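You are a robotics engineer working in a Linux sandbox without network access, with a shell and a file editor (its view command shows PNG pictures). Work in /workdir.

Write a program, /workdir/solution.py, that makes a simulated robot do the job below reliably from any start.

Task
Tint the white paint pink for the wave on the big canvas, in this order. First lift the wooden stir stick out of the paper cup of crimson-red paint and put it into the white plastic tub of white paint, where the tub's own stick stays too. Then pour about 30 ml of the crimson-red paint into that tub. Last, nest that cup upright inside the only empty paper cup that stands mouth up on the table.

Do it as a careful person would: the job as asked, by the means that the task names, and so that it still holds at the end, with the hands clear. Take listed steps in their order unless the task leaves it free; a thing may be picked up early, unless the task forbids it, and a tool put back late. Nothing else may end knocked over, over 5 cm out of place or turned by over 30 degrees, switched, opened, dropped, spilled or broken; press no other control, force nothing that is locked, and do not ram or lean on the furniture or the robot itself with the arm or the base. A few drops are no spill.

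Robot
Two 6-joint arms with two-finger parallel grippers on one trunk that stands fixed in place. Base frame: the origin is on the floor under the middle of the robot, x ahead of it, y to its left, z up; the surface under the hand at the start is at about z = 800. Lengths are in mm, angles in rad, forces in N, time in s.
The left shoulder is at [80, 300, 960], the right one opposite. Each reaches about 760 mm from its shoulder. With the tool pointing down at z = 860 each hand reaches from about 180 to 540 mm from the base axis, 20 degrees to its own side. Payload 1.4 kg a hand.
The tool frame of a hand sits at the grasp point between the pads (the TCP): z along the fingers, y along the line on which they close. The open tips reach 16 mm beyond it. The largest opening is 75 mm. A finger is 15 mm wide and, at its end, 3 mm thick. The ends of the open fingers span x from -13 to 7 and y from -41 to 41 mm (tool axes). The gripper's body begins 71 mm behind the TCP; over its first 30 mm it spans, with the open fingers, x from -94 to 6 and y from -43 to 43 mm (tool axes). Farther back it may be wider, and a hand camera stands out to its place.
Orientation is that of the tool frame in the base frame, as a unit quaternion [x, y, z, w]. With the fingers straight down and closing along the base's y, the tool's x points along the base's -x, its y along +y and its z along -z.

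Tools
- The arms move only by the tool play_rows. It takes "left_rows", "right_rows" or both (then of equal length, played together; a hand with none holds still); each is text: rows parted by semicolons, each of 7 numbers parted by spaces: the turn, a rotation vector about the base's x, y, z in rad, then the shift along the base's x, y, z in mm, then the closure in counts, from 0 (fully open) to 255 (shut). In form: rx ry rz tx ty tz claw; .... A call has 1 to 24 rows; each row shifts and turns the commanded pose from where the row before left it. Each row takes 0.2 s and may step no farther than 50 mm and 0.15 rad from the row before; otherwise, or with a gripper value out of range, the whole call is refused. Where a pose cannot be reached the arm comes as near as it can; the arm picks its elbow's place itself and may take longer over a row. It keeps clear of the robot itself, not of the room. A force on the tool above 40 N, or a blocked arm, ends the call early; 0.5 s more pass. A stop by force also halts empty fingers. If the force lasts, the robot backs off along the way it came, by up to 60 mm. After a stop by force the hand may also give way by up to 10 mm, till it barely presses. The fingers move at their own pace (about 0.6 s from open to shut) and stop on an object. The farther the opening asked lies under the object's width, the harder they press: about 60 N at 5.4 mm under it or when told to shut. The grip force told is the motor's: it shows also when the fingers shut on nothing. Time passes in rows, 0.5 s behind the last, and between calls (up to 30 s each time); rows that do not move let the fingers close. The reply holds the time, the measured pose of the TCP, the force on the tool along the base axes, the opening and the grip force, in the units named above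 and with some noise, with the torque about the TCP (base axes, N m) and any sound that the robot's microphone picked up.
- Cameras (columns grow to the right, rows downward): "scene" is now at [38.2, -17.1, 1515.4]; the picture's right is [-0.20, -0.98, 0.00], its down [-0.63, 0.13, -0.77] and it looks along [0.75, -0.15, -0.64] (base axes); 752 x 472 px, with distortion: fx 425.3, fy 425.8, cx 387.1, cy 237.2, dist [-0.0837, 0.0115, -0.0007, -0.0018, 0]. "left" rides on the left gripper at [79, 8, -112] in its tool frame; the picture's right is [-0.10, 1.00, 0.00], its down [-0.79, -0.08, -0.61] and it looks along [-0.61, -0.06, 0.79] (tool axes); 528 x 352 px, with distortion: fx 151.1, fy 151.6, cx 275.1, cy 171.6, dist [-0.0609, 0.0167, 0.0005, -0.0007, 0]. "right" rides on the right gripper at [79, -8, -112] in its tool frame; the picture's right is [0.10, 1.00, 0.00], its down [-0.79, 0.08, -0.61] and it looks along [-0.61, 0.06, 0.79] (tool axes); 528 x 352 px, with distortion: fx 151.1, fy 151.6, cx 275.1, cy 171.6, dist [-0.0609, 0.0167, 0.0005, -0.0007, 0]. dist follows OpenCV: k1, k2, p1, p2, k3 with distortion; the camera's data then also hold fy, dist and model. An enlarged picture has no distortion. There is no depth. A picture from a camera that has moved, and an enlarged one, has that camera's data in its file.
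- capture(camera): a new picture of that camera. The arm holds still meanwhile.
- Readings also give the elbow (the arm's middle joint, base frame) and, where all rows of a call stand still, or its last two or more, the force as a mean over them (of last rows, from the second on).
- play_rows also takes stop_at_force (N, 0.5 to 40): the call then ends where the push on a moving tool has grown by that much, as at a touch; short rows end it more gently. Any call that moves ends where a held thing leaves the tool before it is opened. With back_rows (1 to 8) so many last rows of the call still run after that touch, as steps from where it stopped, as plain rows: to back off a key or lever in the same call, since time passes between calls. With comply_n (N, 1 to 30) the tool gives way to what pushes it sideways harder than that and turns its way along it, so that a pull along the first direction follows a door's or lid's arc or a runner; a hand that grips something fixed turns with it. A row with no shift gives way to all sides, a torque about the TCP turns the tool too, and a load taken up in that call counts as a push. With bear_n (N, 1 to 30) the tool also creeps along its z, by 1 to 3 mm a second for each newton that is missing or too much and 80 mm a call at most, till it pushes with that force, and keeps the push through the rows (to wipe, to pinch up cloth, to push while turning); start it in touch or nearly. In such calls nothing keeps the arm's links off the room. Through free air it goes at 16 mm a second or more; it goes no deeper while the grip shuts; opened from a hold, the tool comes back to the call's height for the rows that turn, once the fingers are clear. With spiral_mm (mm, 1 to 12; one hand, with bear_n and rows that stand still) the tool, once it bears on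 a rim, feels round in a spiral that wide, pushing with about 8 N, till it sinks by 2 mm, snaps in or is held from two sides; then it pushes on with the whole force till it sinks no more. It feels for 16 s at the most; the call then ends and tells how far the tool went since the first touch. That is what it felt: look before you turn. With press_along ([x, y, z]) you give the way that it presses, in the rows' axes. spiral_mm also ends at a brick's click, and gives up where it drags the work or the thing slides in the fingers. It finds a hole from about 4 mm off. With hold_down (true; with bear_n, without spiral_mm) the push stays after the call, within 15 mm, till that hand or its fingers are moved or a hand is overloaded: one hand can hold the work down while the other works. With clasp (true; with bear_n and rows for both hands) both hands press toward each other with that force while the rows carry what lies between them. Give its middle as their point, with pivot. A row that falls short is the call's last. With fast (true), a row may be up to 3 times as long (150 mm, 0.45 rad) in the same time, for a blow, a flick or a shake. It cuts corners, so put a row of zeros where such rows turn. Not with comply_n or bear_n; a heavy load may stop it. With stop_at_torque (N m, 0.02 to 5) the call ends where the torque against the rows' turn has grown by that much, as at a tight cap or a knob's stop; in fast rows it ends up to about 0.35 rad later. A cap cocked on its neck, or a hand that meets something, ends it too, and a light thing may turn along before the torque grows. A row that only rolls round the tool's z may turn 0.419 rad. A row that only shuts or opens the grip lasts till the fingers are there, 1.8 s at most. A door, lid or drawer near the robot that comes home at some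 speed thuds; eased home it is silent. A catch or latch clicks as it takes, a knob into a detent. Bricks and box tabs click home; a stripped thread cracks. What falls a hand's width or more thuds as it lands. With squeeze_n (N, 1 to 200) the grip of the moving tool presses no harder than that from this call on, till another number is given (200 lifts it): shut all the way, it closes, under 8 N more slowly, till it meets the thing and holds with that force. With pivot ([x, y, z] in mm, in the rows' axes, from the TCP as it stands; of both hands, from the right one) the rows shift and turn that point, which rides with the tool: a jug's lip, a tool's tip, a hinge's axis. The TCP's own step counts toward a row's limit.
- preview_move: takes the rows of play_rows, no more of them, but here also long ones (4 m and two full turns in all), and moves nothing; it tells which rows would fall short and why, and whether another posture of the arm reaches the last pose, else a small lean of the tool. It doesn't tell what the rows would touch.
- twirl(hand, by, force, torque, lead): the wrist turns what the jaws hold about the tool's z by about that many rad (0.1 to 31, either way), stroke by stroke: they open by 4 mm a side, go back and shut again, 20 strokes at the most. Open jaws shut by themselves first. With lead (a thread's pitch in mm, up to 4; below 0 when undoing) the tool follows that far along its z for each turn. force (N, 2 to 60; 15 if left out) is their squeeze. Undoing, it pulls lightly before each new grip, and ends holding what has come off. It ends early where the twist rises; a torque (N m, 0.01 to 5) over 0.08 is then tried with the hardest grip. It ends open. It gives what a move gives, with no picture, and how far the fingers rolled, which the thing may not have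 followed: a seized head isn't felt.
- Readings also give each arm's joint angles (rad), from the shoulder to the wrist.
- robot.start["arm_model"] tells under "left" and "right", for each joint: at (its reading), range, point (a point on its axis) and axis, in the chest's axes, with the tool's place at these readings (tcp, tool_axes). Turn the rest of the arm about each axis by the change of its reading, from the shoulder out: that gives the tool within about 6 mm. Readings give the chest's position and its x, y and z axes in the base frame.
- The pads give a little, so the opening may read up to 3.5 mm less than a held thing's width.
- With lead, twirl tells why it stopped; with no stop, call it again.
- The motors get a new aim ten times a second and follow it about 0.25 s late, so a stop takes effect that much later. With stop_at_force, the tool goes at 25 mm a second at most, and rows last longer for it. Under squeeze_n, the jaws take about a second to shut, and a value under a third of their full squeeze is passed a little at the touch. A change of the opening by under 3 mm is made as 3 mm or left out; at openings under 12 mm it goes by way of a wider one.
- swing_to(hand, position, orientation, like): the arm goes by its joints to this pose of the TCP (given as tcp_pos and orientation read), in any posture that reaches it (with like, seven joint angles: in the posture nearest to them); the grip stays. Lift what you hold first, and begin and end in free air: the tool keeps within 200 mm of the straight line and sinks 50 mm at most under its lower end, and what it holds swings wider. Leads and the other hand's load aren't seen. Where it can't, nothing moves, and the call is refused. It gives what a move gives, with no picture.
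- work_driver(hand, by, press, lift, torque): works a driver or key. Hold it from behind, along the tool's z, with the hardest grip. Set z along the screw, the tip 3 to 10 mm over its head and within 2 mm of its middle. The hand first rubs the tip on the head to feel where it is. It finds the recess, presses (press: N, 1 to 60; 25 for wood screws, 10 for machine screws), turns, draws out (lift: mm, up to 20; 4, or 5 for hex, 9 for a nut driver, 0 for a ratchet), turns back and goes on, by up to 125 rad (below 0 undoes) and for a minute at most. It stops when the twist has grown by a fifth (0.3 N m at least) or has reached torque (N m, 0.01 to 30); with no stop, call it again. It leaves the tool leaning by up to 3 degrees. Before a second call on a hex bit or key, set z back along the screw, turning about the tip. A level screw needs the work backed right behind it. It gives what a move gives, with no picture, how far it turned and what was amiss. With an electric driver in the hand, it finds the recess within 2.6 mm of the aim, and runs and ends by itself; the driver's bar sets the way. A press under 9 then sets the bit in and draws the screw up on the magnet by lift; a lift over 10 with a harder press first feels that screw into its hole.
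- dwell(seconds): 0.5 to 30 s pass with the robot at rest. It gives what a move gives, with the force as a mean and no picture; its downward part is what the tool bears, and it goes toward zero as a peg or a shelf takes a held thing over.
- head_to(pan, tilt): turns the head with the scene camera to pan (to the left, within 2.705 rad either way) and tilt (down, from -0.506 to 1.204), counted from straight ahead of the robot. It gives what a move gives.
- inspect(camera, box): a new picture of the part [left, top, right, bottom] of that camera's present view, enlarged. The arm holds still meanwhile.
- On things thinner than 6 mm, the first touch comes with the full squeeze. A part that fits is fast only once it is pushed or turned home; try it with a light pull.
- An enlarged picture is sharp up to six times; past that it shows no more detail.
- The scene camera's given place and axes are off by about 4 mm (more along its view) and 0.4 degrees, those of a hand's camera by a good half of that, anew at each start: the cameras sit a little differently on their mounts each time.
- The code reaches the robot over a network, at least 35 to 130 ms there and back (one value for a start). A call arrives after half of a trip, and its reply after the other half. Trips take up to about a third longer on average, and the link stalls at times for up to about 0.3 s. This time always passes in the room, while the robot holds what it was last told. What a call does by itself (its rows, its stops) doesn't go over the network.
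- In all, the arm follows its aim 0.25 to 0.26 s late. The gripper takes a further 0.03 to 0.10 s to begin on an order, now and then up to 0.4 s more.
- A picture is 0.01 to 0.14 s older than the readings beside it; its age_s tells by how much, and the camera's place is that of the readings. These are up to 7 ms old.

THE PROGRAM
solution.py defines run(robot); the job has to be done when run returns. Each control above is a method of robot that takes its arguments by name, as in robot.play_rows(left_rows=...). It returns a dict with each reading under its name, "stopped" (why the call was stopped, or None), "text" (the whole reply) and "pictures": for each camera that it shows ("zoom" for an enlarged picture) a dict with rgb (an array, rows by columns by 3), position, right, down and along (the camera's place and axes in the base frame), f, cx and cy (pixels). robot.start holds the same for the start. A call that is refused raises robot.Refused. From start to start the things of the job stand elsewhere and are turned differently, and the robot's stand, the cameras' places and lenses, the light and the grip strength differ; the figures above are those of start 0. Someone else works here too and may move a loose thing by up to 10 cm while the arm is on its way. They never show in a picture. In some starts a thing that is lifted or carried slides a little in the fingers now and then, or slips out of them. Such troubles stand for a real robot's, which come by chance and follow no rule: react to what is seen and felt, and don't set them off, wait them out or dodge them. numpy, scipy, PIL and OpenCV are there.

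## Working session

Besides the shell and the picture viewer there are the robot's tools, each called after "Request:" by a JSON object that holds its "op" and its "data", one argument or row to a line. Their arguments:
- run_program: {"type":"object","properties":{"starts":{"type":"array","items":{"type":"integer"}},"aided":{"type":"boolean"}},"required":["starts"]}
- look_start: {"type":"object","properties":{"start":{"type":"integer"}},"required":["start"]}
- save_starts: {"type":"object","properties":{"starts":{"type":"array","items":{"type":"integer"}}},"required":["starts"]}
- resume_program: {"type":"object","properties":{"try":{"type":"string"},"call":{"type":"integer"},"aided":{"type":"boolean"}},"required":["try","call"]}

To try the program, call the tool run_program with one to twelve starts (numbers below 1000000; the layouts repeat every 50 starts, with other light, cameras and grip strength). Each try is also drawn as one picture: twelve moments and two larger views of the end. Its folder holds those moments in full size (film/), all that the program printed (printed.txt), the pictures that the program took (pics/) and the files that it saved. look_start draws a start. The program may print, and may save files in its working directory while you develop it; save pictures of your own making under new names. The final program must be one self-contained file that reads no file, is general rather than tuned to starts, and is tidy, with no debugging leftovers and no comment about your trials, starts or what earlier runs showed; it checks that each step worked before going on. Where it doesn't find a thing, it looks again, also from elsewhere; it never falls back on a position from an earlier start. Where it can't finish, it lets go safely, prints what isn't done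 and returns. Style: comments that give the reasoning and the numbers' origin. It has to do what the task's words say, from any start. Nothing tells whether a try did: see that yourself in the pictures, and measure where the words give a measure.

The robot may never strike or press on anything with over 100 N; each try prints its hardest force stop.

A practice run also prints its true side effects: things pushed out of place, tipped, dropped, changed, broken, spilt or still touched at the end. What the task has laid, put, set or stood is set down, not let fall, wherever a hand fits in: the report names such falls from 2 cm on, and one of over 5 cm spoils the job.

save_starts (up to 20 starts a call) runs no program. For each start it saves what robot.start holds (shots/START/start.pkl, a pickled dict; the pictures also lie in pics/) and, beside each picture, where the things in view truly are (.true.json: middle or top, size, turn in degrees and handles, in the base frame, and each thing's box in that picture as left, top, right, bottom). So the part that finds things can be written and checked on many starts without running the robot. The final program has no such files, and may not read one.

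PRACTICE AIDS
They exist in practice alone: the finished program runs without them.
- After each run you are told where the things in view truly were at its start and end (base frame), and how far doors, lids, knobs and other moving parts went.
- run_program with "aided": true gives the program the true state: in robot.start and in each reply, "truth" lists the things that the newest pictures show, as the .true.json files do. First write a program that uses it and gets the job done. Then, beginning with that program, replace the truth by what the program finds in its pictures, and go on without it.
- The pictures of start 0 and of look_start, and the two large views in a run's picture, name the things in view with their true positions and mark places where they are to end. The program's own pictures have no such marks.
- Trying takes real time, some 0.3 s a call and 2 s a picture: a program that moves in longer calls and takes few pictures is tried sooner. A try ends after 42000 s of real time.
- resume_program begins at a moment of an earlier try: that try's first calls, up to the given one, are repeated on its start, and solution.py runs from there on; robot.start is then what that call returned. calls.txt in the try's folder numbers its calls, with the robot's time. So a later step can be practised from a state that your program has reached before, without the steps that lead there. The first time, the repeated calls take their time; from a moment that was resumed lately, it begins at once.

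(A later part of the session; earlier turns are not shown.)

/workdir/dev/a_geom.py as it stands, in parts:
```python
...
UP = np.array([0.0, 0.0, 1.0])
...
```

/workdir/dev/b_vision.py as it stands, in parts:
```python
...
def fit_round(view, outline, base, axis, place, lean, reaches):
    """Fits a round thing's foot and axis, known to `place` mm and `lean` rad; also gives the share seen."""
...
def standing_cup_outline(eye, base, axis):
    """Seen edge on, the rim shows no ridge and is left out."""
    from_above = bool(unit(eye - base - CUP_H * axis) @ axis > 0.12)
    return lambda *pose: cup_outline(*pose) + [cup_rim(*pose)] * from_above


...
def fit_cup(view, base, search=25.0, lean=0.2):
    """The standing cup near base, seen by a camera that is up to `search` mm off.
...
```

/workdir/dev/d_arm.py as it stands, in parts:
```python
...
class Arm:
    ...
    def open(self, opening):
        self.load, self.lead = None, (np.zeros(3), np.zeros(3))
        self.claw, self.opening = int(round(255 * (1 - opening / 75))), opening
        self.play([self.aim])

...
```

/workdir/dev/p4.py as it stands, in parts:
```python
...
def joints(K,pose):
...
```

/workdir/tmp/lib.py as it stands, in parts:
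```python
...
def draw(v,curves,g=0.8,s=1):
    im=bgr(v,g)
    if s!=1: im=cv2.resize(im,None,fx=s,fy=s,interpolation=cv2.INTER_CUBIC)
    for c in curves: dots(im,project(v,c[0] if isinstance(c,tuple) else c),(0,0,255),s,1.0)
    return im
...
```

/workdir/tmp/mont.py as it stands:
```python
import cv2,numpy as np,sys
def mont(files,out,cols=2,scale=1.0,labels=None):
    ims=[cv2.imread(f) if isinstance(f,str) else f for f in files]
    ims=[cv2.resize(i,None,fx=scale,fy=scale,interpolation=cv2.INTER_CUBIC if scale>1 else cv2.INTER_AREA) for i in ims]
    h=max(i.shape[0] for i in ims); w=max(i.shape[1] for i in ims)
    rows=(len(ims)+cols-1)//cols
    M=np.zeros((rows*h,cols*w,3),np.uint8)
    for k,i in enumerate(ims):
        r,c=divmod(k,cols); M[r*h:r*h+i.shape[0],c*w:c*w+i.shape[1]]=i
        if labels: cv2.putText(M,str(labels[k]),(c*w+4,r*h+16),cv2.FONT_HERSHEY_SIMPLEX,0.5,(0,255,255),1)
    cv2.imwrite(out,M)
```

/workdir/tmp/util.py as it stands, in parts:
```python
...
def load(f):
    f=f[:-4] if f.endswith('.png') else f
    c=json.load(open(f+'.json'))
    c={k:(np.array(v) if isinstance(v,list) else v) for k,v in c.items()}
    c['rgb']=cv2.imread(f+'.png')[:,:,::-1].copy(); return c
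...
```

Request:
{"op": "run_program", "data": {
  "starts": [70,138,137,110,120,104],
  "aided": true
}}

```text
start 70: the program ran to its end; ended at 269 s after 212 calls; force stops 0; side effects: none; picture: runs/038_start70/film.png
truly, at the start (base frame, mm): magenta stir stick middle [725.0, -62.0, 867.0], turned 148.0 degrees; white paint tub middle [560.0, -135.0, 854.0], turned 90.0 degrees; magenta paint cup middle [743.0, -73.0, 839.0], turned 90.0 degrees; empty paper cup middle [770.0, 107.0, 839.0], turned -68.0 degrees; white stir stick middle [557.0, -126.0, 861.0], turned 109.0 degrees; airbrush middle [572.0, 42.0, 808.0], turned 179.0 degrees; upturned paper cup middle [704.0, -178.0, 839.0], turned -50.0 degrees; airbrush trigger middle [562.0, 15.0, 811.0], slid to -0.0 (shut 0.0, open 3.0)
truly, at the end (base frame, mm): magenta stir stick middle [546.0, -130.0, 862.0], turned 112.0 degrees; white paint tub middle [560.0, -135.0, 854.0], turned 90.0 degrees; magenta paint cup middle [746.0, 109.0, 868.0], turned 118.0 degrees; empty paper cup middle [746.0, 109.0, 839.0], turned -66.0 degrees; white stir stick middle [559.0, -126.0, 862.0], turned 110.0 degrees
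truly, parts that move: airbrush trigger slides from 0 (shut) to 3 (open) mm: -0 at the start, -0 to -0 on the way, -0 at the end
Done: about 27 ml poured.
shut l 14.4 [709.7 -43.5 907.2] az-32 p20
release stick [ 553.9 -154.6  803.3] tilt 20.0
shut r 58.9 [747.3 -68.7 869.6] az-11 p18
release cup [612.2 -10.2 797.8] tilt 0.7
  true [611.0, -15.0, 839.0] 0 [800.0, 879.0]
shut l 59.7 [616.4 -11.9 865.1] az-38 p23
meter: paint 82 poured 0 tilt 62.3 (nom 65.7) true 63 0 -2 -1 1 3 9 11 13 15 18 25 25 27 27 29
poured 26.8
release cup [782.8 111.4 836.7] tilt 1.6
  true [747.0, 110.0, 878.0] 3 [837.0, 919.0]

start 138: the program ran to its end; ended at 252 s after 196 calls; force stops 0; side effects: none; picture: runs/038_start138/film.png
truly, at the start (base frame, mm): magenta stir stick middle [675.0, -12.0, 867.0], turned 148.0 degrees; white paint tub middle [510.0, -85.0, 854.0], turned 90.0 degrees; magenta paint cup middle [693.0, -23.0, 839.0], turned 90.0 degrees; empty paper cup middle [811.0, 124.0, 839.0], turned 3.0 degrees; white stir stick middle [507.0, -76.0, 861.0], turned 109.0 degrees; airbrush middle [522.0, 92.0, 808.0], turned 179.0 degrees; airbrush trigger middle [512.0, 65.0, 811.0], slid to -0.0 (shut 0.0, open 3.0); upturned paper cup middle [654.0, -128.0, 839.0], turned -50.0 degrees
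truly, at the end (base frame, mm): magenta stir stick middle [496.0, -80.0, 863.0], turned 110.0 degrees; white paint tub middle [510.0, -85.0, 854.0], turned 90.0 degrees; magenta paint cup middle [821.0, 122.0, 868.0], turned 86.0 degrees; empty paper cup middle [821.0, 122.0, 839.0], turned 3.0 degrees; white stir stick middle [510.0, -75.0, 861.0], turned 110.0 degrees
truly, parts that move: airbrush trigger slides from 0 (shut) to 3 (open) mm: -0 at the start, -0 to -0 on the way, -0 at the end
Done: about 28 ml poured.
shut l 14.6 [654.   -1.6 909.6] az-32 p25
release stick [ 490.8 -100.3  807.1] tilt 11.7
shut l 59.2 [690.  -25.3 869.1] az-13 p19
meter: paint 95 poured 0 tilt 61.0 (nom 62.0) true 61 0 0 0 0 -1 3 6 7 11 15 18 20 20 25 27
meter: paint 95 poured 24 tilt 62.8 (nom 62.0) true 62 0 2 1 2 3 3 3 5
poured 27.6
release cup [819.2 119.2 829.6] tilt 11.4
  true [806.0, 128.0, 870.0] 7 [826.0, 913.0]

start 137: the program ran to its end; ended at 211 s after 161 calls; force stops 0; side effects: none; picture: runs/038_start137/film.png
truly, at the start (base frame, mm): magenta stir stick middle [675.0, -12.0, 867.0], turned 148.0 degrees; white paint tub middle [510.0, -85.0, 854.0], turned 90.0 degrees; magenta paint cup middle [693.0, -23.0, 839.0], turned 90.0 degrees; empty paper cup middle [805.0, 137.0, 839.0], turned -99.0 degrees; white stir stick middle [507.0, -76.0, 861.0], turned 109.0 degrees; airbrush middle [522.0, 92.0, 808.0], turned 179.0 degrees; airbrush trigger middle [512.0, 65.0, 811.0], slid to -0.0 (shut 0.0, open 3.0); upturned paper cup middle [654.0, -128.0, 839.0], turned -50.0 degrees; blue stir stick middle [758.0, 32.0, 867.0], turned -173.0 degrees
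truly, at the end (base frame, mm): magenta stir stick middle [490.0, -77.0, 864.0], turned 102.0 degrees; white paint tub middle [510.0, -85.0, 854.0], turned 90.0 degrees; magenta paint cup middle [802.0, 135.0, 868.0], turned 88.0 degrees; empty paper cup middle [802.0, 135.0, 839.0], turned -96.0 degrees; white stir stick middle [509.0, -76.0, 861.0], turned 107.0 degrees; airbrush middle [522.0, 92.0, 808.0], turned 179.0 degrees
truly, parts that move: airbrush trigger slides from 0 (shut) to 3 (open) mm: -0 at the start, -0 to -0 on the way, -0 at the end; relief valve pull knob slides from 0 (shut) to 5 (open) mm: -0 at the start, -0 to -0 on the way, -0 at the end
Done: about 26 ml poured.
shut l 14.7 [634.2   7.1 906.4] az-32 p25
release stick [476.3 -92.4 805.5] tilt 12.1
shut l 59.4 [675.8 -16.8 867.7] az-12 p20
meter: paint 95 poured 0 tilt 59.6 (nom 61.8) true 61 0 0 1 -1 2 4 5 9 14 15 18 21 25 25 27 28
poured 26.0
release cup [790.3 136.9 834.4] tilt 7.9
  true [800.0, 134.0, 877.0] 3 [836.0, 918.0]

start 110: the program ran to its end; ended at 207 s after 161 calls; force stops 0; side effects: none; picture: runs/038_start110/film.png
truly, at the start (base frame, mm): magenta stir stick middle [675.0, -62.0, 867.0], turned 148.0 degrees; white paint tub middle [510.0, -135.0, 854.0], turned 90.0 degrees; magenta paint cup middle [693.0, -73.0, 839.0], turned 90.0 degrees; empty paper cup middle [801.0, 110.0, 839.0], turned -4.0 degrees; white stir stick middle [507.0, -126.0, 861.0], turned 109.0 degrees; upturned paper cup middle [654.0, -178.0, 839.0], turned -50.0 degrees; airbrush middle [522.0, 42.0, 808.0], turned 179.0 degrees; airbrush trigger middle [512.0, 15.0, 811.0], slid to -0.0 (shut 0.0, open 3.0)
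truly, at the end (base frame, mm): magenta stir stick middle [496.0, -131.0, 863.0], turned 111.0 degrees; white paint tub middle [510.0, -135.0, 854.0], turned 90.0 degrees; magenta paint cup middle [800.0, 111.0, 868.0], turned 81.0 degrees; empty paper cup middle [800.0, 111.0, 839.0], turned -3.0 degrees; white stir stick middle [510.0, -125.0, 861.0], turned 111.0 degrees
truly, parts that move: airbrush trigger slides from 0 (shut) to 3 (open) mm: -0 at the start, -0 to -0 on the way, -0 at the end
Done: about 26 ml poured.
shut l 14.6 [660.9 -44.  911.4] az-31 p24
release stick [ 503.2 -159.2  806.1] tilt 19.7
shut l 61.6 [696.6 -68.7 869.2] az-12 p18
meter: paint 78 poured 0 tilt 66.8 (nom 66.7) true 66 0 2 -1 1 1 4 4 9 6 11 12 15 18 25 27
poured 26.1
release cup [813.2 113.  826.5] tilt 5.8
  true [795.0, 112.0, 867.0] 5 [825.0, 910.0]

start 120: the program ran to its end; ended at 274 s after 202 calls; force stops 0; side effects: none; picture: runs/038_start120/film.png
truly, at the start (base frame, mm): magenta stir stick middle [725.0, -62.0, 867.0], turned 148.0 degrees; white paint tub middle [560.0, -135.0, 854.0], turned 90.0 degrees; magenta paint cup middle [743.0, -73.0, 839.0], turned 90.0 degrees; empty paper cup middle [770.0, 107.0, 839.0], turned -68.0 degrees; white stir stick middle [557.0, -126.0, 861.0], turned 109.0 degrees; airbrush middle [572.0, 42.0, 808.0], turned 179.0 degrees; upturned paper cup middle [704.0, -178.0, 839.0], turned -50.0 degrees
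truly, at the end (base frame, mm): magenta stir stick middle [546.0, -131.0, 863.0], turned 111.0 degrees; white paint tub middle [560.0, -135.0, 854.0], turned 90.0 degrees; magenta paint cup middle [772.0, 107.0, 869.0], turned 129.0 degrees; empty paper cup middle [772.0, 107.0, 839.0], turned -68.0 degrees; white stir stick middle [560.0, -125.0, 861.0], turned 111.0 degrees
truly, parts that move: airbrush trigger slides from 0 (shut) to 3 (open) mm: -0 at the start, -0 to -0 on the way, -0 at the end
Done: about 26 ml poured.
shut l 14.6 [691.2 -36.5 906.3] az-32 p20
release stick [ 537.9 -147.5  806. ] tilt 20.1
shut r 59.2 [732.6 -64.3 868.1] az-11 p19
release cup [615.9  -4.3 801.2] tilt 0.6
  true [629.0, -15.0, 841.0] 2 [800.0, 882.0]
shut l 59.5 [620.4  -6.9 862.9] az-38 p24
meter: paint 108 poured 0 tilt 56.8 (nom 58.4) true 56 0 1 1 2 2 5 6 8 11 15 19 21 22 24 26 28 30
poured 26.1
release cup [764.4 113.7 829.2] tilt 3.2
  true [771.0, 107.0, 869.0] 2 [828.0, 910.0]

start 104: the program ran to its end; ended at 212 s after 166 calls; force stops 0; side effects: none; picture: runs/038_start104/film.png
truly, at the start (base frame, mm): magenta stir stick middle [625.0, -62.0, 867.0], turned 148.0 degrees; white paint tub middle [460.0, -135.0, 854.0], turned 90.0 degrees; magenta paint cup middle [643.0, -73.0, 839.0], turned 90.0 degrees; empty paper cup middle [731.0, 101.0, 839.0], turned -25.0 degrees; white stir stick middle [457.0, -126.0, 861.0], turned 109.0 degrees; upturned paper cup middle [604.0, -178.0, 839.0], turned -50.0 degrees; airbrush middle [472.0, 42.0, 808.0], turned 179.0 degrees; airbrush trigger middle [462.0, 15.0, 811.0], slid to -0.0 (shut 0.0, open 3.0); blue stir stick middle [708.0, -18.0, 867.0], turned -173.0 degrees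; large wet canvas middle [800.0, -450.0, 893.0], turned 90.0 degrees; blue paint cup middle [729.0, -16.0, 839.0], turned 90.0 degrees
truly, at the end (base frame, mm): magenta stir stick middle [444.0, -130.0, 864.0], turned 109.0 degrees; white paint tub middle [460.0, -135.0, 854.0], turned 90.0 degrees; magenta paint cup middle [731.0, 100.0, 870.0], turned 86.0 degrees; empty paper cup middle [731.0, 100.0, 839.0], turned -29.0 degrees; white stir stick middle [458.0, -126.0, 861.0], turned 109.0 degrees; upturned paper cup middle [604.0, -178.0, 839.0], turned -50.0 degrees
truly, parts that move: airbrush trigger slides from 0 (shut) to 3 (open) mm: -0 at the start, -0 to -0 on the way, -0 at the end
Done: about 29 ml poured.
shut l 14.7 [598.9 -41.4 905.2] az-30 p25
release stick [ 438.9 -148.8  809.5] tilt 12.4
shut l 58.6 [644.  -69.7 865.6] az-12 p23
meter: paint 90 poured 0 tilt 61.1 (nom 63.2) true 62 0 -2 -2 -1 1 5 5 11 14 19 20 20 24 25 27 28 29 30
poured 29.2
release cup [733.9 107.1 827.8] tilt 0.3
  true [730.0, 100.0, 870.0] 3 [829.0, 912.0]
```

```bash
cd /workdir; awk '$1>=178' runs/038_start70/log.txt | grep -v survey | cut -c1-200; python3 - <<'EOF'
import json,numpy as np
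np.set_printoptions(suppress=True,precision=1,linewidth=200)
for l in open('runs/038_start70/joints.txt'):
    d=json.loads(l)
    if d['n']>=178 and d['side']=='left':
        A=lambda k:np.array(d[k])
        print(d['n'],d['rows'],'goal',np.array(d['goal'][0]),'cmd-goal',A('cp')-d['goal'][0],'read-goal',A('rp')-d['goal'][0],'st',A('stretch'),'ways',A('ways'),'e',1e3*(A('cmd')-A('read')),'mv',1e3*(A('read')-A('before')),d['short'])
EOF
```

```text
178    TRUTH magenta paint cup [730.0, 108.0, 983.0] 126.0 7 [940.0, 1026.0]
178 reach l [ 741.3  117.5 1008.1] az-5 p25 miss [-0.5 -1.2  0.5] tw [-1.   0.2 -0.5] lead [ 1.9 -0.7 10.2] slack 7
179 poured 26.8
180   load cup [56.9 -2.5 30.4] [  1.3 -30.2] w 58.5
181    TRUTH magenta paint cup [669.0, 130.0, 993.0] 116.0 5 [950.0, 1036.0]
181 reach l [ 674.2  139.4 1008.3] az-15 p26 miss [ 1.2 -0.7  2.8] tw [-0.   0.1  0.3] lead [ 1.  -0.1  8. ] slack 67
183    TRUTH magenta paint cup [667.0, 131.0, 986.0] 117.0 4 [943.0, 1028.0]
184   sight [2.8 5.1 0.3] ax [-0.5 -1.4] off [ 11.4   5.1 -15.5] twist [ 1.4  3.3 -0. ] tcp-base [-105.    28.2  210.9]
185   load cup [56.6 -2.8 30.9] [  1.8 -29.9] w 58.5
186    TRUTH magenta paint cup [740.0, 114.0, 937.0] 116.0 2 [895.0, 978.0]
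187    TRUTH magenta paint cup [742.0, 116.0, 956.0] 116.0 4 [913.0, 998.0]
188    TRUTH magenta paint cup [742.0, 115.0, 934.0] 116.0 2 [893.0, 976.0]
188 reach l [753.5 118.3 974.5] az-15 p27 miss [  1.5  -1.7 -13.2] tw [ 0.3  0.9 -0.2] lead [ 1.1 -1.2 16.5] slack 4
190    weak fit_round 0.8
190    weak fit_round 0.79
190   sight [ 4.8 -3.7  2.4] ax [-0.2  0.1] off [  7.    8.5 -17.9] twist [ 1.5  3.4 -0. ] tcp-base [-28.8   9.3 158.8]
191    TRUTH magenta paint cup [761.0, 105.0, 932.0] 116.0 10 [886.0, 979.0]
193    TRUTH magenta paint cup [758.0, 105.0, 921.0] 116.0 8 [875.0, 966.0]
193 reach l [771.1 113.7 954. ] az-15 p21 miss [-2.2 -0.8 -6.8] tw [ 0.3  1.2 -0.1] lead [ 2.5 -0.5 13.9] slack 7
195   sight [-2.   2.3 -0.1] ax [-0.5  0.1] off [ 10.4   6.1 -17.7] twist [ 1.6  3.9 -0. ] tcp-base [ -7.1   0.1 147.2]
196    TRUTH magenta paint cup [759.0, 106.0, 914.0] 116.0 4 [871.0, 956.0]
197    TRUTH magenta paint cup [755.0, 106.0, 890.0] 116.0 4 [849.0, 932.0]
197    TRUTH empty paper cup [762.0, 107.0, 843.0] -69.0 11 [796.0, 891.0]
198    TRUTH magenta paint cup [755.0, 106.0, 901.0] 116.0 4 [859.0, 943.0]
198    TRUTH empty paper cup [757.0, 106.0, 839.0] -70.0 0 [800.0, 878.0]
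198 reach l [775.2 112.6 926.3] az-15 p24 miss [-1.8  0.9  2.6] tw [0.1 0.4 0. ] lead [ 2.5 -1.6  9.2] slack 6
200   sight [-10.6   1.8   1.7] ax [-0.4  0.1] off [ 21.8   4.1 -19.4] twist [ 1.7  4.3 -0. ] tcp-base [  5.5   0.8 127.3]
201    TRUTH magenta paint cup [749.0, 108.0, 876.0] 117.0 3 [835.0, 918.0]
201    TRUTH empty paper cup [750.0, 107.0, 839.0] -70.0 0 [800.0, 878.0]
202    TRUTH magenta paint cup [745.0, 110.0, 869.0] 117.0 3 [827.0, 910.0]
202    TRUTH empty paper cup [745.0, 109.0, 839.0] -67.0 0 [800.0, 878.0]
202 reach l [780.2 111.3 894.5] az-15 p29 miss [1.8 0.6 3.7] tw [ 0.  -0.5  0.2] lead [ 0.5 -2.4  2.4] slack 3
203    TRUTH magenta paint cup [747.0, 110.0, 878.0] 117.0 3 [837.0, 919.0]
203 release cup [782.8 111.4 836.7] tilt 1.6
203   true [747.0, 110.0, 878.0] 3 [837.0, 919.0]
204    TRUTH magenta paint cup [746.0, 109.0, 867.0] 117.0 0 [827.0, 906.0]
207 reach l [ 320.  430. 1040.] az10 p45 miss [0.2 0.2 2.1] tw [0.2 0.1 0.1] lead [-0.1 -0.1 -1.7] slack 142
178 21 goal [ 729.   112.5 1023.6] cmd-goal [2.9 1.  3.7] read-goal [-0.5 -1.2  0.5] st [5.  7.3] ways [ 1.  1. -1.  1.  1. -1.] e [  2.   26.4 -57.2  23.4  11.8  -5.1] mv [ 448.4  276.7 -511.   275.2  135.3 -111.2] False
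181 6 goal [ 661.8  134.4 1023.8] cmd-goal [ 1.2  1.  15.3] read-goal [ 1.2 -0.7  2.8] st [69.  67.3] ways [ 1. -1.  1. -1. -1.  1.] e [  4.4 -22.6  13.4 -24.1  -8.    5.5] mv [  40.2 -409.6  696.9 -277.  -176.3  128.6] False
186 13 goal [742.1 113.3 990. ] cmd-goal [1.6 1.5 0.7] read-goal [-2.5  0.7 -7.2] st [5.  7.8] ways [ 1.  1. -1.  1. -1.  1.] e [  2.   26.4 -69.1  25.4   1.2   4.9] mv [  -0.4  477.4 -686.2  223.7   -0.2   34.4] False
187 3 goal [742.1 113.3 990. ] cmd-goal [4.  2.5 6.5] read-goal [0.8 2.2 9.9] st [2.4 4. ] ways [ 1.  1. -1.  1.  1.  1.] e [ -0.3  36.3 -57.   19.9   7.2   2.5] mv [  0.7  25.3 -99.4  51.3  10.3   2.6] False
188 3 goal [742.1 113.3 990. ] cmd-goal [ 2.1 -5.5 -6.2] read-goal [  1.5  -1.7 -13.2] st [3.4 3.8] ways [-1.  1.  1. -1. -1.  1.] e [ -4.7  -0.1 -14.7  -2.   -1.3   0.8] mv [-4.2 37.2 -4.8 -1.7 -3.5 -0. ] False
191 6 goal [764.1 105.2 971.8] cmd-goal [ 0.8 -2.5  3.7] read-goal [-1.3 -0.8  4.5] st [6.4 6.9] ways [-1.  1.  1. -1.  1.  1.] e [ -2.2  13.  -13.3  -9.9   2.7   1.1] mv [  -4.8   13.    82.1 -221.4   11.8   -2.4] False
192 2 goal [764.1 105.2 971.8] cmd-goal [4.3 0.7 8. ] read-goal [1.7 0.7 5.6] st [5.3 6.4] ways [ 1.  1. -1. -1. -1.  1.] e [  1.5  15.2 -29.3   2.4  -2.8   0.6] mv [  5.3   9.9 -12.4 -10.8  -9.5  -0.2] False
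193 2 goal [764.1 105.2 971.8] cmd-goal [-1.1 -2.  -7.4] read-goal [-2.2 -0.8 -6.8] st [6.3 6.6] ways [-1.  1.  1.  1.  1.  1.] e [-2.7  6.9 -6.6 -5.9  5.9  1.1] mv [-4.2  6.8  3.7 27.2  3.8 -0.8] False
196 4 goal [764.8 106.5 944. ] cmd-goal [3.2 2.9 6. ] read-goal [ 2.9  0.4 13.8] st [5.  4.8] ways [ 1.  1. -1.  1.  1.  1.] e [ 3.4  8.5  3.9 -0.4 -0.4 -0.1] mv [  4.   42.4 -48.2  -2.7   3.8   2.7] False
197 3 goal [764.8 106.5 944. ] cmd-goal [ -1.4   1.5 -12.9] read-goal [ -1.1  -0.  -10.5] st [6.1 5.8] ways [ 1.  1.  1.  1. -1.  1.] e [ 3.5 -1.5  7.9 -1.1 -7.6  0.5] mv [-0.1 14.7 27.1  5.9 -7.9 -1. ] False
198 3 goal [764.8 106.5 944. ] cmd-goal [ 1.7  0.8 24.1] read-goal [-1.8  0.9  2.6] st [4.9 5.7] ways [ 1. -1. -1.  1. -1.  1.] e [  2.7 -13.  -22.   -9.8  -6.8   0.3] mv [  0.8 -20.2  -3.5  13.7   0.7  -0. ] False
201 9 goal [758.4 107.3 913.8] cmd-goal [2.4 0.3 1.4] read-goal [0.8 0.3 4.9] st [4.1 5.6] ways [ 1.  1. -1.  1. -1.  1.] e [  1.7  26.9 -43.   19.8  -5.   -0.5] mv [-1.  33.1 -0.  22.3 -1.4 -0.3] False
202 3 goal [758.4 107.3 913.8] cmd-goal [ 2.2  1.6 -2.4] read-goal [1.8 0.6 3.7] st [2.8 3.2] ways [ 1.  1. -1.  1.  1.  1.] e [  1.4  15.  -11.9   4.6   0.6  -1.3] mv [ -0.7  34.9 -73.2  48.7   6.3  -0. ] False
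204 1 goal [758.4 107.3 913.8] cmd-goal [ 2.2  1.6 -2.4] read-goal [3.6 1.1 6.2] st [2.8 2.2] ways [ 1.  1. -1.  1.  1.  1.] e [  0.2  -1.   25.1 -10.3   0.2  -0.9] mv [  1.   12.6 -20.5   5.1   0.2  -0.8] False
205 7 goal [723.5 118.3 956.2] cmd-goal [0.5 3.3 6.8] read-goal [2.8 1.2 4. ] st [33.3 30.5] ways [ 1. -1.  1. -1.  1.  1.] e [  0.7 -20.6  31.5 -16.    4.3   3.3] mv [   1.1 -340.2  506.  -172.9    2.1    0.8] False
206 3 goal [726.3 119.5 998.5] cmd-goal [ 1.3  3.1 -6.8] read-goal [0.4 1.2 0.1] st [17.9 18.6] ways [ 1.  1. -1.  1.  1.  1.] e [  2.3  14.6 -10.4   9.4   2.5   2. ] mv [   1.     0.3 -151.9  150.3    2.5    2.7] False
207 19 goal [ 298.2  425.9 1059.4] cmd-goal [-0.7 -0.3  3.8] read-goal [0.2 0.2 2.1] st [199.8 199.6] ways [ 1. -1. -1.  1. -1.  1.] e [  6.8  -6.9   0.7   1.4 -11.4   6.9] mv [  945.8 -1476.5  1282.8   583.2  -413.7   294. ] False
```

```bash
cd /workdir; cat tmp/v.py; cat tmp/util.py; python3 tmp/v.py 038:70 3 0.8 c183-200
```

```text
from util import *
import os
if os.path.exists('tmp/m.png'): os.remove('tmp/m.png')
def rd(a):
    r,s=(a.split(':')+['*'])[:2]; return glob.glob('runs/%03d_start%s'%(int(r),s))[0]
run=rd(sys.argv[1]); cols=int(sys.argv[2]); sc=float(sys.argv[3]); ims=[]; names=[]
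args=sys.argv[4:]
if args and args[0][0]=='c':   # pictures taken by calls a-b
    a,b=map(int,args[0][1:].split('-')); calls=[l.split() for l in open(run+'/calls.txt')]
    pc=[int(c[0]) for c in calls if c[-1] in('inspect','capture')]; fs=[f for f in sorted(glob.glob(run+'/pics/*.png')) if '/000_' not in f]
    items=[(f,'c%d'%c) for c,f in zip(pc,fs) if a<=c<=b]
else:
    items=[]
    for n in args:
        if '/' in n: r,n=n.split('/'); run=rd(r)
        items.append((glob.glob(f'{run}/pics/{int(n):03d}_*.png')[0],n))
for f,n in items:
    im=cv2.imread(f)
    if im.shape[1]==528: im=im[::-1,::-1].copy()
    im=(255*(im/255.)**0.8).astype('uint8')
    ims.append(cv2.resize(im,(int(528*sc),int(528*sc*im.shape[0]/im.shape[1])),interpolation=cv2.INTER_AREA if sc<=1 else cv2.INTER_CUBIC)); names.append(n+' '+f.split('/')[-1][:3])
mont(ims,'tmp/m.png',cols,1,names)
import json,cv2,numpy as np,sys,glob,pickle
sys.path.insert(0,'/workdir/tmp'); sys.path.insert(0,'/workdir/dev')
from mont import mont
def load(f):
    f=f[:-4] if f.endswith('.png') else f
    c=json.load(open(f+'.json'))
    c={k:(np.array(v) if isinstance(v,list) else v) for k,v in c.items()}
    c['rgb']=cv2.imread(f+'.png')[:,:,::-1].copy(); return c
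def bgr(c,g=1.0): return (255*(c['rgb'][:,:,::-1]/255.)**g).astype('uint8').copy()
def dots(im,uv,col=(0,255,0),s=1,r=1):
    for u,v in np.reshape(uv,(-1,2)):
        if np.isfinite(u) and abs(u)<1e4 and abs(v)<1e4: cv2.circle(im,(int(round(((u+.5)*s-.5)*16)),int(round(((v+.5)*s-.5)*16))),int(r*16),col,-1,cv2.LINE_AA,4)
```

View /workdir/tmp/m.png

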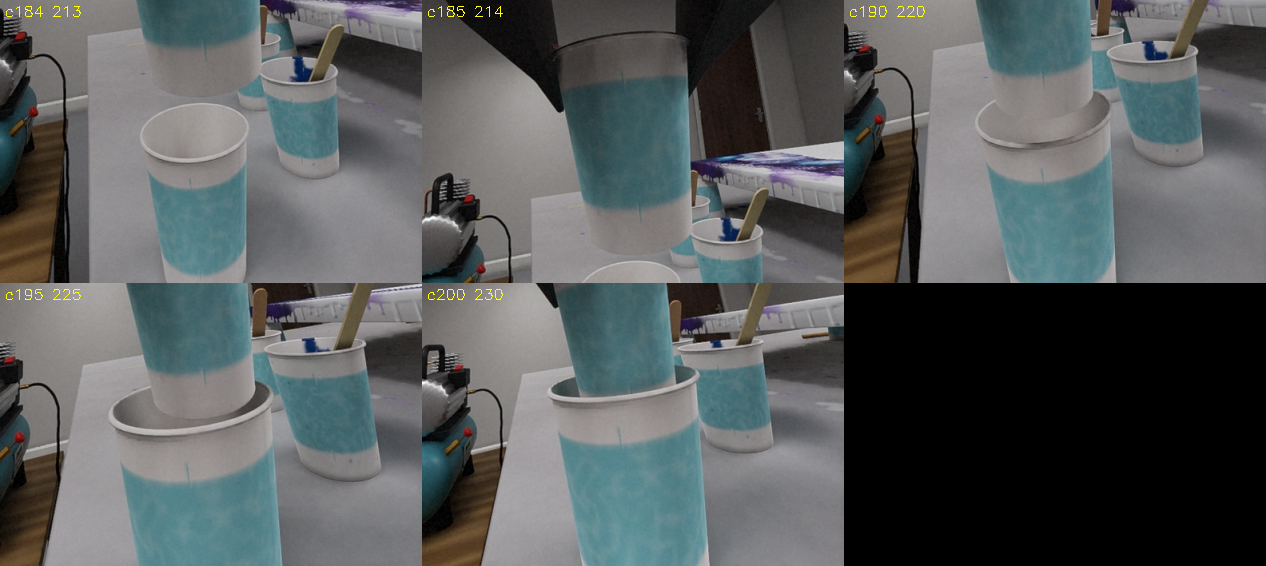

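```bash
cd /workdir; cat > tmp/t21.py <<'EOF'
from lib import *
ims=[]
for n,true in ((213,[770,107]),(220,[770,107]),(225,[770,107]),(230,[757,106])):
    v=load(glob.glob(f'runs/038_start70/pics/{n}_*.png')[0])
    best=None
    for dx in (-10,0,10):
        b,a,seen=fit_cup(v,np.array([770.+dx,107,815]),25,0.025)
        print(n,b,np.degrees(a[:2]),round(seen,2),'cam-rel',(b+76*a-v['position']),v['rgb'].shape,v['f'])
    b2,a2,s2=fit_round(v,standing_cup_outline(v['position'],b,UP),b,a,30.,0.2,(3,2,1.5,1.5))
    print('   free lean',b2,np.degrees(a2[:2]),round(s2,2),'cam-rel',(b2+76*a2-v['position']), 'cam',v['position'])
    ims.append(draw(v,standing_cup_outline(v['position'],b,UP)(v['position'],b,a),s=1.3)[::-1,::-1].copy())
mont(ims,'tmp/m.png',2,1)
EOF
python3 tmp/t21.py; grep -n "TRUTH magenta paint" runs/038_start70/log.txt | awk '$2>=183' | head -3
```

```text
213 [779.02  99.85 824.27] [-3.22  1.41] 0.97 cam-rel [239.95 -73.28 -96.97] (354, 528, 3) 403.3
213 [779.02  99.85 824.26] [-3.22  1.41] 0.97 cam-rel [239.95 -73.28 -96.98] (354, 528, 3) 403.3
213 [779.03  99.85 824.26] [-3.22  1.41] 0.97 cam-rel [239.95 -73.28 -96.98] (354, 528, 3) 403.3
   free lean [779.06  99.84 824.27] [-3.25  1.42] 0.97 cam-rel [239.95 -73.28 -96.98] cam [534.8 175.  997.1]
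220 [781.02  97.28 821.73] [-3.34  1.5 ] 0.79 cam-rel [161.09 -55.94 -53.42] (354, 528, 3) 354.5
220 [781.02  97.29 821.74] [-3.35  1.48] 0.78 cam-rel [161.07 -55.94 -53.41] (354, 528, 3) 354.5
220 [781.    97.27 821.76] [-3.36  1.51] 0.79 cam-rel [161.05 -55.92 -53.4 ] (354, 528, 3) 354.5
   free lean [780.99  97.28 821.83] [-3.42  1.52] 0.81 cam-rel [160.95 -55.91 -53.33] cam [615.5 155.2 951. ]
225 [778.04  99.91 819.64] [-3.31  1.38] 0.91 cam-rel [136.84 -45.57 -29.91] (354, 528, 3) 345.1
225 [778.09  99.94 820.13] [-3.84  1.5 ] 0.87 cam-rel [136.2  -45.38 -29.47] (354, 528, 3) 345.1
225 [778.1   99.92 820.13] [-3.84  1.51] 0.87 cam-rel [136.21 -45.37 -29.47] (354, 528, 3) 345.1
   free lean [778.18  99.86 820.2 ] [-3.96  1.58] 0.87 cam-rel [136.13 -45.35 -29.41] cam [636.8 147.3 925.4]
230 [766.28 102.23 820.97] [-4.22  1.63] 0.87 cam-rel [123.48 -45.6  -14.26] (354, 528, 3) 305.7
230 [766.27 102.23 820.97] [-4.21  1.63] 0.87 cam-rel [123.49 -45.6  -14.27] (354, 528, 3) 305.7
230 [765.9  102.34 820.05] [-2.94  1.25] 0.99 cam-rel [124.8  -46.01 -15.07] (354, 528, 3) 305.7
   free lean [765.9  102.32 820.23] [-3.13  1.33] 0.99 cam-rel [124.55 -45.92 -14.9 ] cam [637.2 150.  911. ]
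86:132    TRUTH magenta paint cup [557.0, 21.0, 943.0] 98.0 2 [902.0, 983.0]
88:134    TRUTH magenta paint cup [553.0, 24.0, 966.0] 98.0 4 [924.0, 1009.0]
89:135    TRUTH magenta paint cup [545.0, -143.0, 969.0] 95.0 2 [928.0, 1010.0]
```

View /workdir/tmp/m.png

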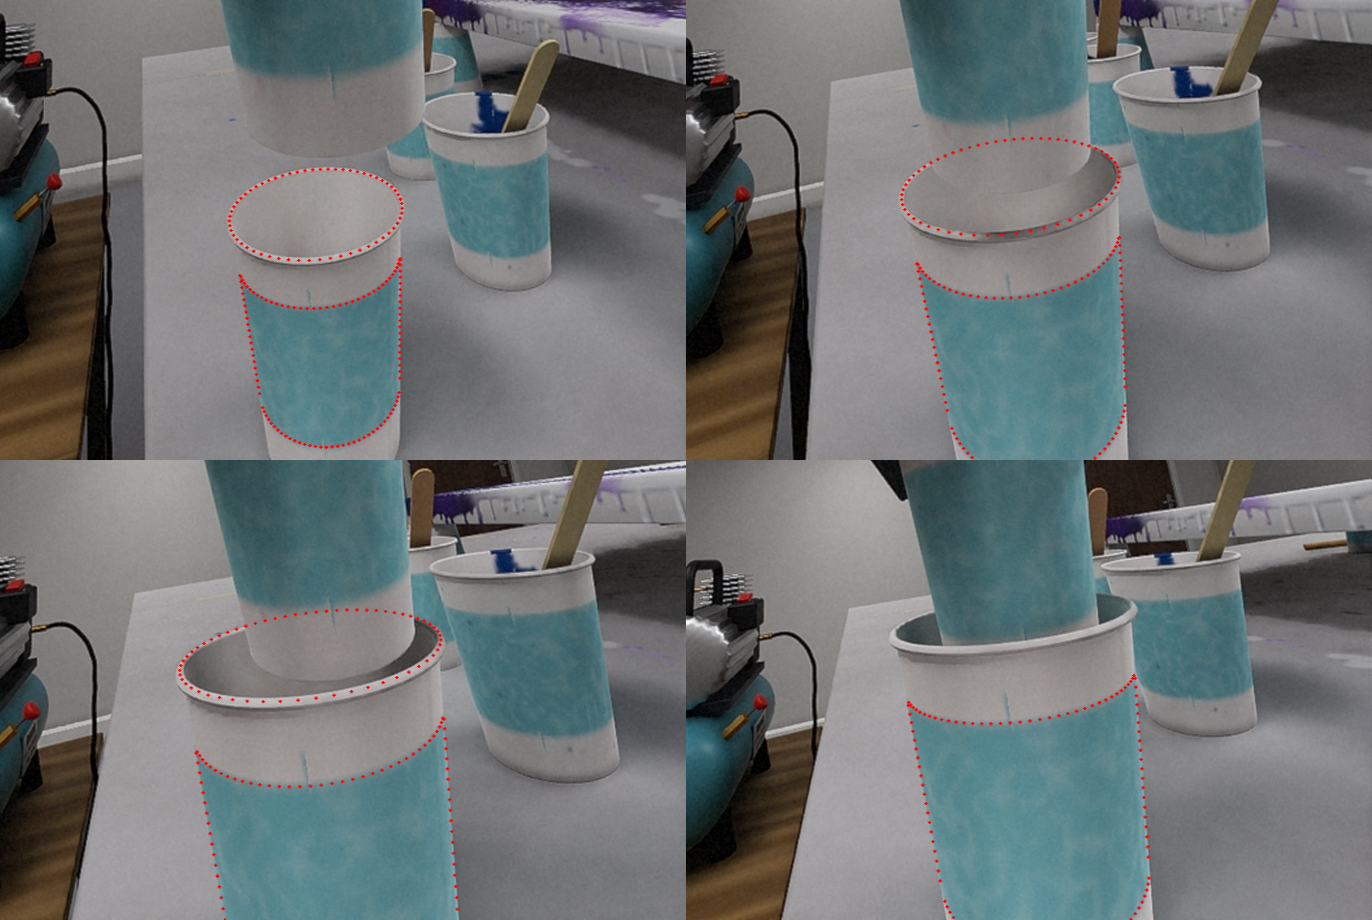

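```bash
cd /workdir; cat > tmp/t22.py <<'EOF'
from lib import *
R=[]
for r in sorted(glob.glob('runs/038_start*')):
    for l in open(r+'/joints.txt'):
        d=json.loads(l); d['run']=r[5:]; R.append(d)
A=lambda d,k:np.array(d[k])
np.set_printoptions(precision=1)
for run in sorted(set(d['run'] for d in R)):
    print(run)
    for lo,hi in ((0,4),(4,8),(8,15),(15,30),(30,70),(70,300)):
        S=[d for d in R if d['run']==run and d['side']=='left' and lo<=d['stretch'][0]<hi and d['rows']>1]
        if not S: continue
        e=np.array([A(d,'cmd')-A(d,'read') for d in S])*1e3; w=np.array([d['ways'] for d in S])
        o=''
        for j in (1,2,3):
            for s in (1,-1):
                x=e[w[:,j]==s,j]; o+=' %s%+d %6.1f±%4.1f'%('_SEW'[j],s,x.mean(),x.std()) if len(x) else ' '*16
        print('  st %3d-%3d n%2d'%(lo,hi,len(S)),o)
d=R[5]; print(A(d,'read'),d['j'])
for d in R[:200:20]: print(1e3*(A(d,'read')-np.array(d['j'])[[0,1,3,4,5,6]]),d['stretch'])
EOF
python3 tmp/t22.py
```

```text
038_start104
  st   0-  4 n 1  S+1    3.3± 0.0                                 E-1    2.0± 0.0 W+1  -13.7± 0.0                
  st   4-  8 n 1  S+1   16.5± 0.0                                 E-1  -33.1± 0.0 W+1    6.6± 0.0                
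  st  15- 30 n 9  S+1   13.0± 3.3 S-1  -23.8± 0.5 E+1    1.7± 2.6 E-1  -20.3± 9.6 W+1    9.0± 6.8 W-1  -11.6± 5.1
  st  30- 70 n14  S+1   13.6± 6.1 S-1  -17.2± 3.9 E+1    4.1± 7.1 E-1  -17.8± 4.8 W+1    8.1±10.0 W-1   -3.7± 5.4
  st  70-300 n30  S+1    8.9± 4.5 S-1  -15.0± 7.4 E+1   -3.2± 6.9 E-1  -14.8± 3.7 W+1    6.9± 6.6 W-1  -10.9± 6.5
038_start110
  st   0-  4 n 1  S+1    7.4± 0.0                                 E-1   -8.9± 0.0 W+1   -5.8± 0.0                
  st   4-  8 n11  S+1    9.1± 8.0 S-1  -24.0± 7.0 E+1   -1.9±15.7 E-1   -8.9±22.7 W+1    8.7±12.6 W-1  -15.4± 6.5
  st   8- 15 n 2  S+1   13.9± 6.6                 E+1   -1.0± 0.0 E-1  -23.7± 0.0 W+1   24.9± 0.0 W-1    1.4± 0.0
  st  15- 30 n 2  S+1   18.8± 0.0 S-1  -13.3± 0.0                 E-1  -22.1± 1.5 W+1   20.2± 0.8                
  st  30- 70 n16  S+1   12.6± 3.8 S-1  -19.1± 2.7 E+1    7.3± 5.6 E-1  -12.3± 8.1 W+1   11.0± 5.4 W-1   -8.7± 5.6
  st  70-300 n29  S+1    6.5± 2.8 S-1  -15.6± 9.4 E+1    2.6± 1.9 E-1  -10.0± 5.0 W+1    8.3± 6.0 W-1  -16.5± 8.0
038_start120
  st   4-  8 n 8  S+1    5.6± 6.9                                 E-1   -9.7±10.8 W+1   -8.9± 6.7 W-1  -25.9± 5.2
  st   8- 15 n 4  S+1   15.8± 8.3 S-1  -30.3± 0.0 E+1    0.7± 0.0 E-1  -18.9± 9.8 W+1    6.9±14.9 W-1  -24.0± 0.0
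  st  15- 30 n 5  S+1   11.4± 6.0 S-1   -8.7± 0.0 E+1  -11.5± 0.0 E-1   -8.8± 8.4 W+1    0.6± 7.9 W-1   -2.8± 9.6
  st  30- 70 n22  S+1    8.4± 5.8 S-1  -20.8± 4.9 E+1   -0.4± 6.8 E-1  -12.5± 6.1 W+1    1.8±14.1 W-1  -15.9±11.0
  st  70-300 n18  S+1   13.2± 3.4 S-1  -13.7± 8.4 E+1    0.7± 5.2 E-1  -13.6± 5.8 W+1    7.9± 9.5 W-1   -2.7±11.2
038_start137
  st   0-  4 n 7  S+1   20.8± 6.8 S-1  -12.6± 9.4 E+1  -33.8±23.4 E-1  -48.3±11.4 W+1   15.5± 9.6 W-1    0.2±12.0
  st   4-  8 n 6  S+1   14.4± 9.4                 E+1  -34.3± 4.6 E-1  -35.8±35.3 W+1   11.0±12.6 W-1   11.2± 5.6
  st  15- 30 n 2                  S-1  -13.1± 7.1 E+1   18.3± 0.0 E-1  -26.1± 0.0 W+1   25.0± 0.0 W-1  -15.3± 0.0
  st  30- 70 n 8  S+1   14.1± 2.5 S-1  -16.6± 3.6 E+1    8.1± 4.4 E-1  -13.2± 4.9 W+1    6.5± 8.7 W-1   -9.5± 6.1
  st  70-300 n34  S+1   10.3± 4.0 S-1  -15.3± 5.8 E+1    4.8± 5.9 E-1  -12.8± 4.8 W+1   -2.1±10.5 W-1  -14.5± 9.0
038_start138
  st   0-  4 n 6  S+1    8.2± 6.0                 E+1    2.1± 0.0 E-1  -12.5±16.3 W+1  -11.7± 6.7 W-1  -30.5±10.4
  st   4-  8 n 6  S+1   11.2± 8.7 S-1  -14.7± 0.0 E+1   -3.9± 1.4 E-1  -15.0±16.1 W+1   -6.1±11.2 W-1  -13.3± 4.0
  st   8- 15 n 1  S+1   13.0± 0.0                                 E-1   -9.8± 0.0 W+1    6.1± 0.0                
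  st  15- 30 n 3  S+1   13.1± 0.0 S-1  -24.3± 4.5 E+1   25.3± 0.0 E-1  -14.1± 2.8 W+1   12.0± 4.7 W-1  -20.4± 0.0
  st  30- 70 n15  S+1   14.2± 2.8 S-1  -21.1± 5.1 E+1    9.6± 4.1 E-1  -17.1± 6.3 W+1    9.7±10.1 W-1  -13.2± 3.4
  st  70-300 n43  S+1    7.1± 2.9 S-1  -15.2± 6.8 E+1    0.4± 6.1 E-1  -16.3± 4.6 W+1    2.8±12.6 W-1  -19.4± 8.0
038_start70
  st   0-  4 n 3  S+1   17.1±14.9                 E+1  -14.7± 0.0 E-1  -34.5±22.5 W+1   12.2± 7.7 W-1   -2.0± 0.0
  st   4-  8 n10  S+1   14.7± 9.5 S-1  -13.0± 0.0 E+1   -4.0± 8.8 E-1  -33.1±23.3 W+1    6.7±13.1 W-1   -3.8± 6.1
  st   8- 15 n 4  S+1   22.8± 9.6 S-1   -9.6± 1.3 E+1   -5.4± 5.7 E-1  -26.7±26.9 W+1   15.8±14.3 W-1   -4.7± 0.2
  st  15- 30 n 6  S+1   20.1± 3.5 S-1   -8.6± 0.0                 E-1  -18.6± 8.4 W+1   13.7± 5.5                
  st  30- 70 n25  S+1   11.1± 2.7 S-1  -18.9± 3.5 E+1    0.5±11.6 E-1   -7.9± 9.3 W+1   -4.2± 8.8 W-1  -14.3± 7.4
  st  70-300 n17  S+1   13.7± 5.7 S-1  -11.3± 6.0 E+1    3.8± 4.6 E-1  -13.3± 8.3 W+1    6.0± 6.4 W-1   -0.4± 5.1
[-0.6  0.3  1.7  0.   1.6 -0. ] [0.586, 0.284, 0.0, 1.684, 0.044, 1.625, 0.023]
[-3.2 -0.4  1.4 -1.3 -1.2  7.9] [82.13442341177415, 84.26753380159329]
[-1710.4    -0.3    -1.4     2.2    -0.5   -76.5] [106.59572045581444, 104.80267495794482]
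[-1291.      0.1    -0.6     0.     -0.1 -1550.3] [75.03068276340457, 76.25912788323274]
[-567.6   -0.2    0.9   -2.5   -0.8  -44.7] [27.32827610579966, 27.06860983510137]
[-1037.4    -0.4    -0.3     0.6     0.4    31.2] [33.65882332300822, 35.80747195827644]
[-1220.8    -0.4     3.8    -3.5    -1.8  -239.6] [14.38119803875935, 14.64686339163518]
[-1482.8     0.9    -2.3     1.1    -0.4   112.5] [98.0000567603675, 98.07152079630652]
[ 0.3 -0.4  1.6 -0.6 14.8 -0.7] [82.24264055394809, 83.59304686128615]
[-1405.5     0.7     1.     -2.1    -0.2   212.1] [96.9531588928989, 97.44628658658064]
[   -0.1    -0.8     1.3     0.9 -1440.1    -0.1] [90.30760700146476, 90.58080974489349]
```

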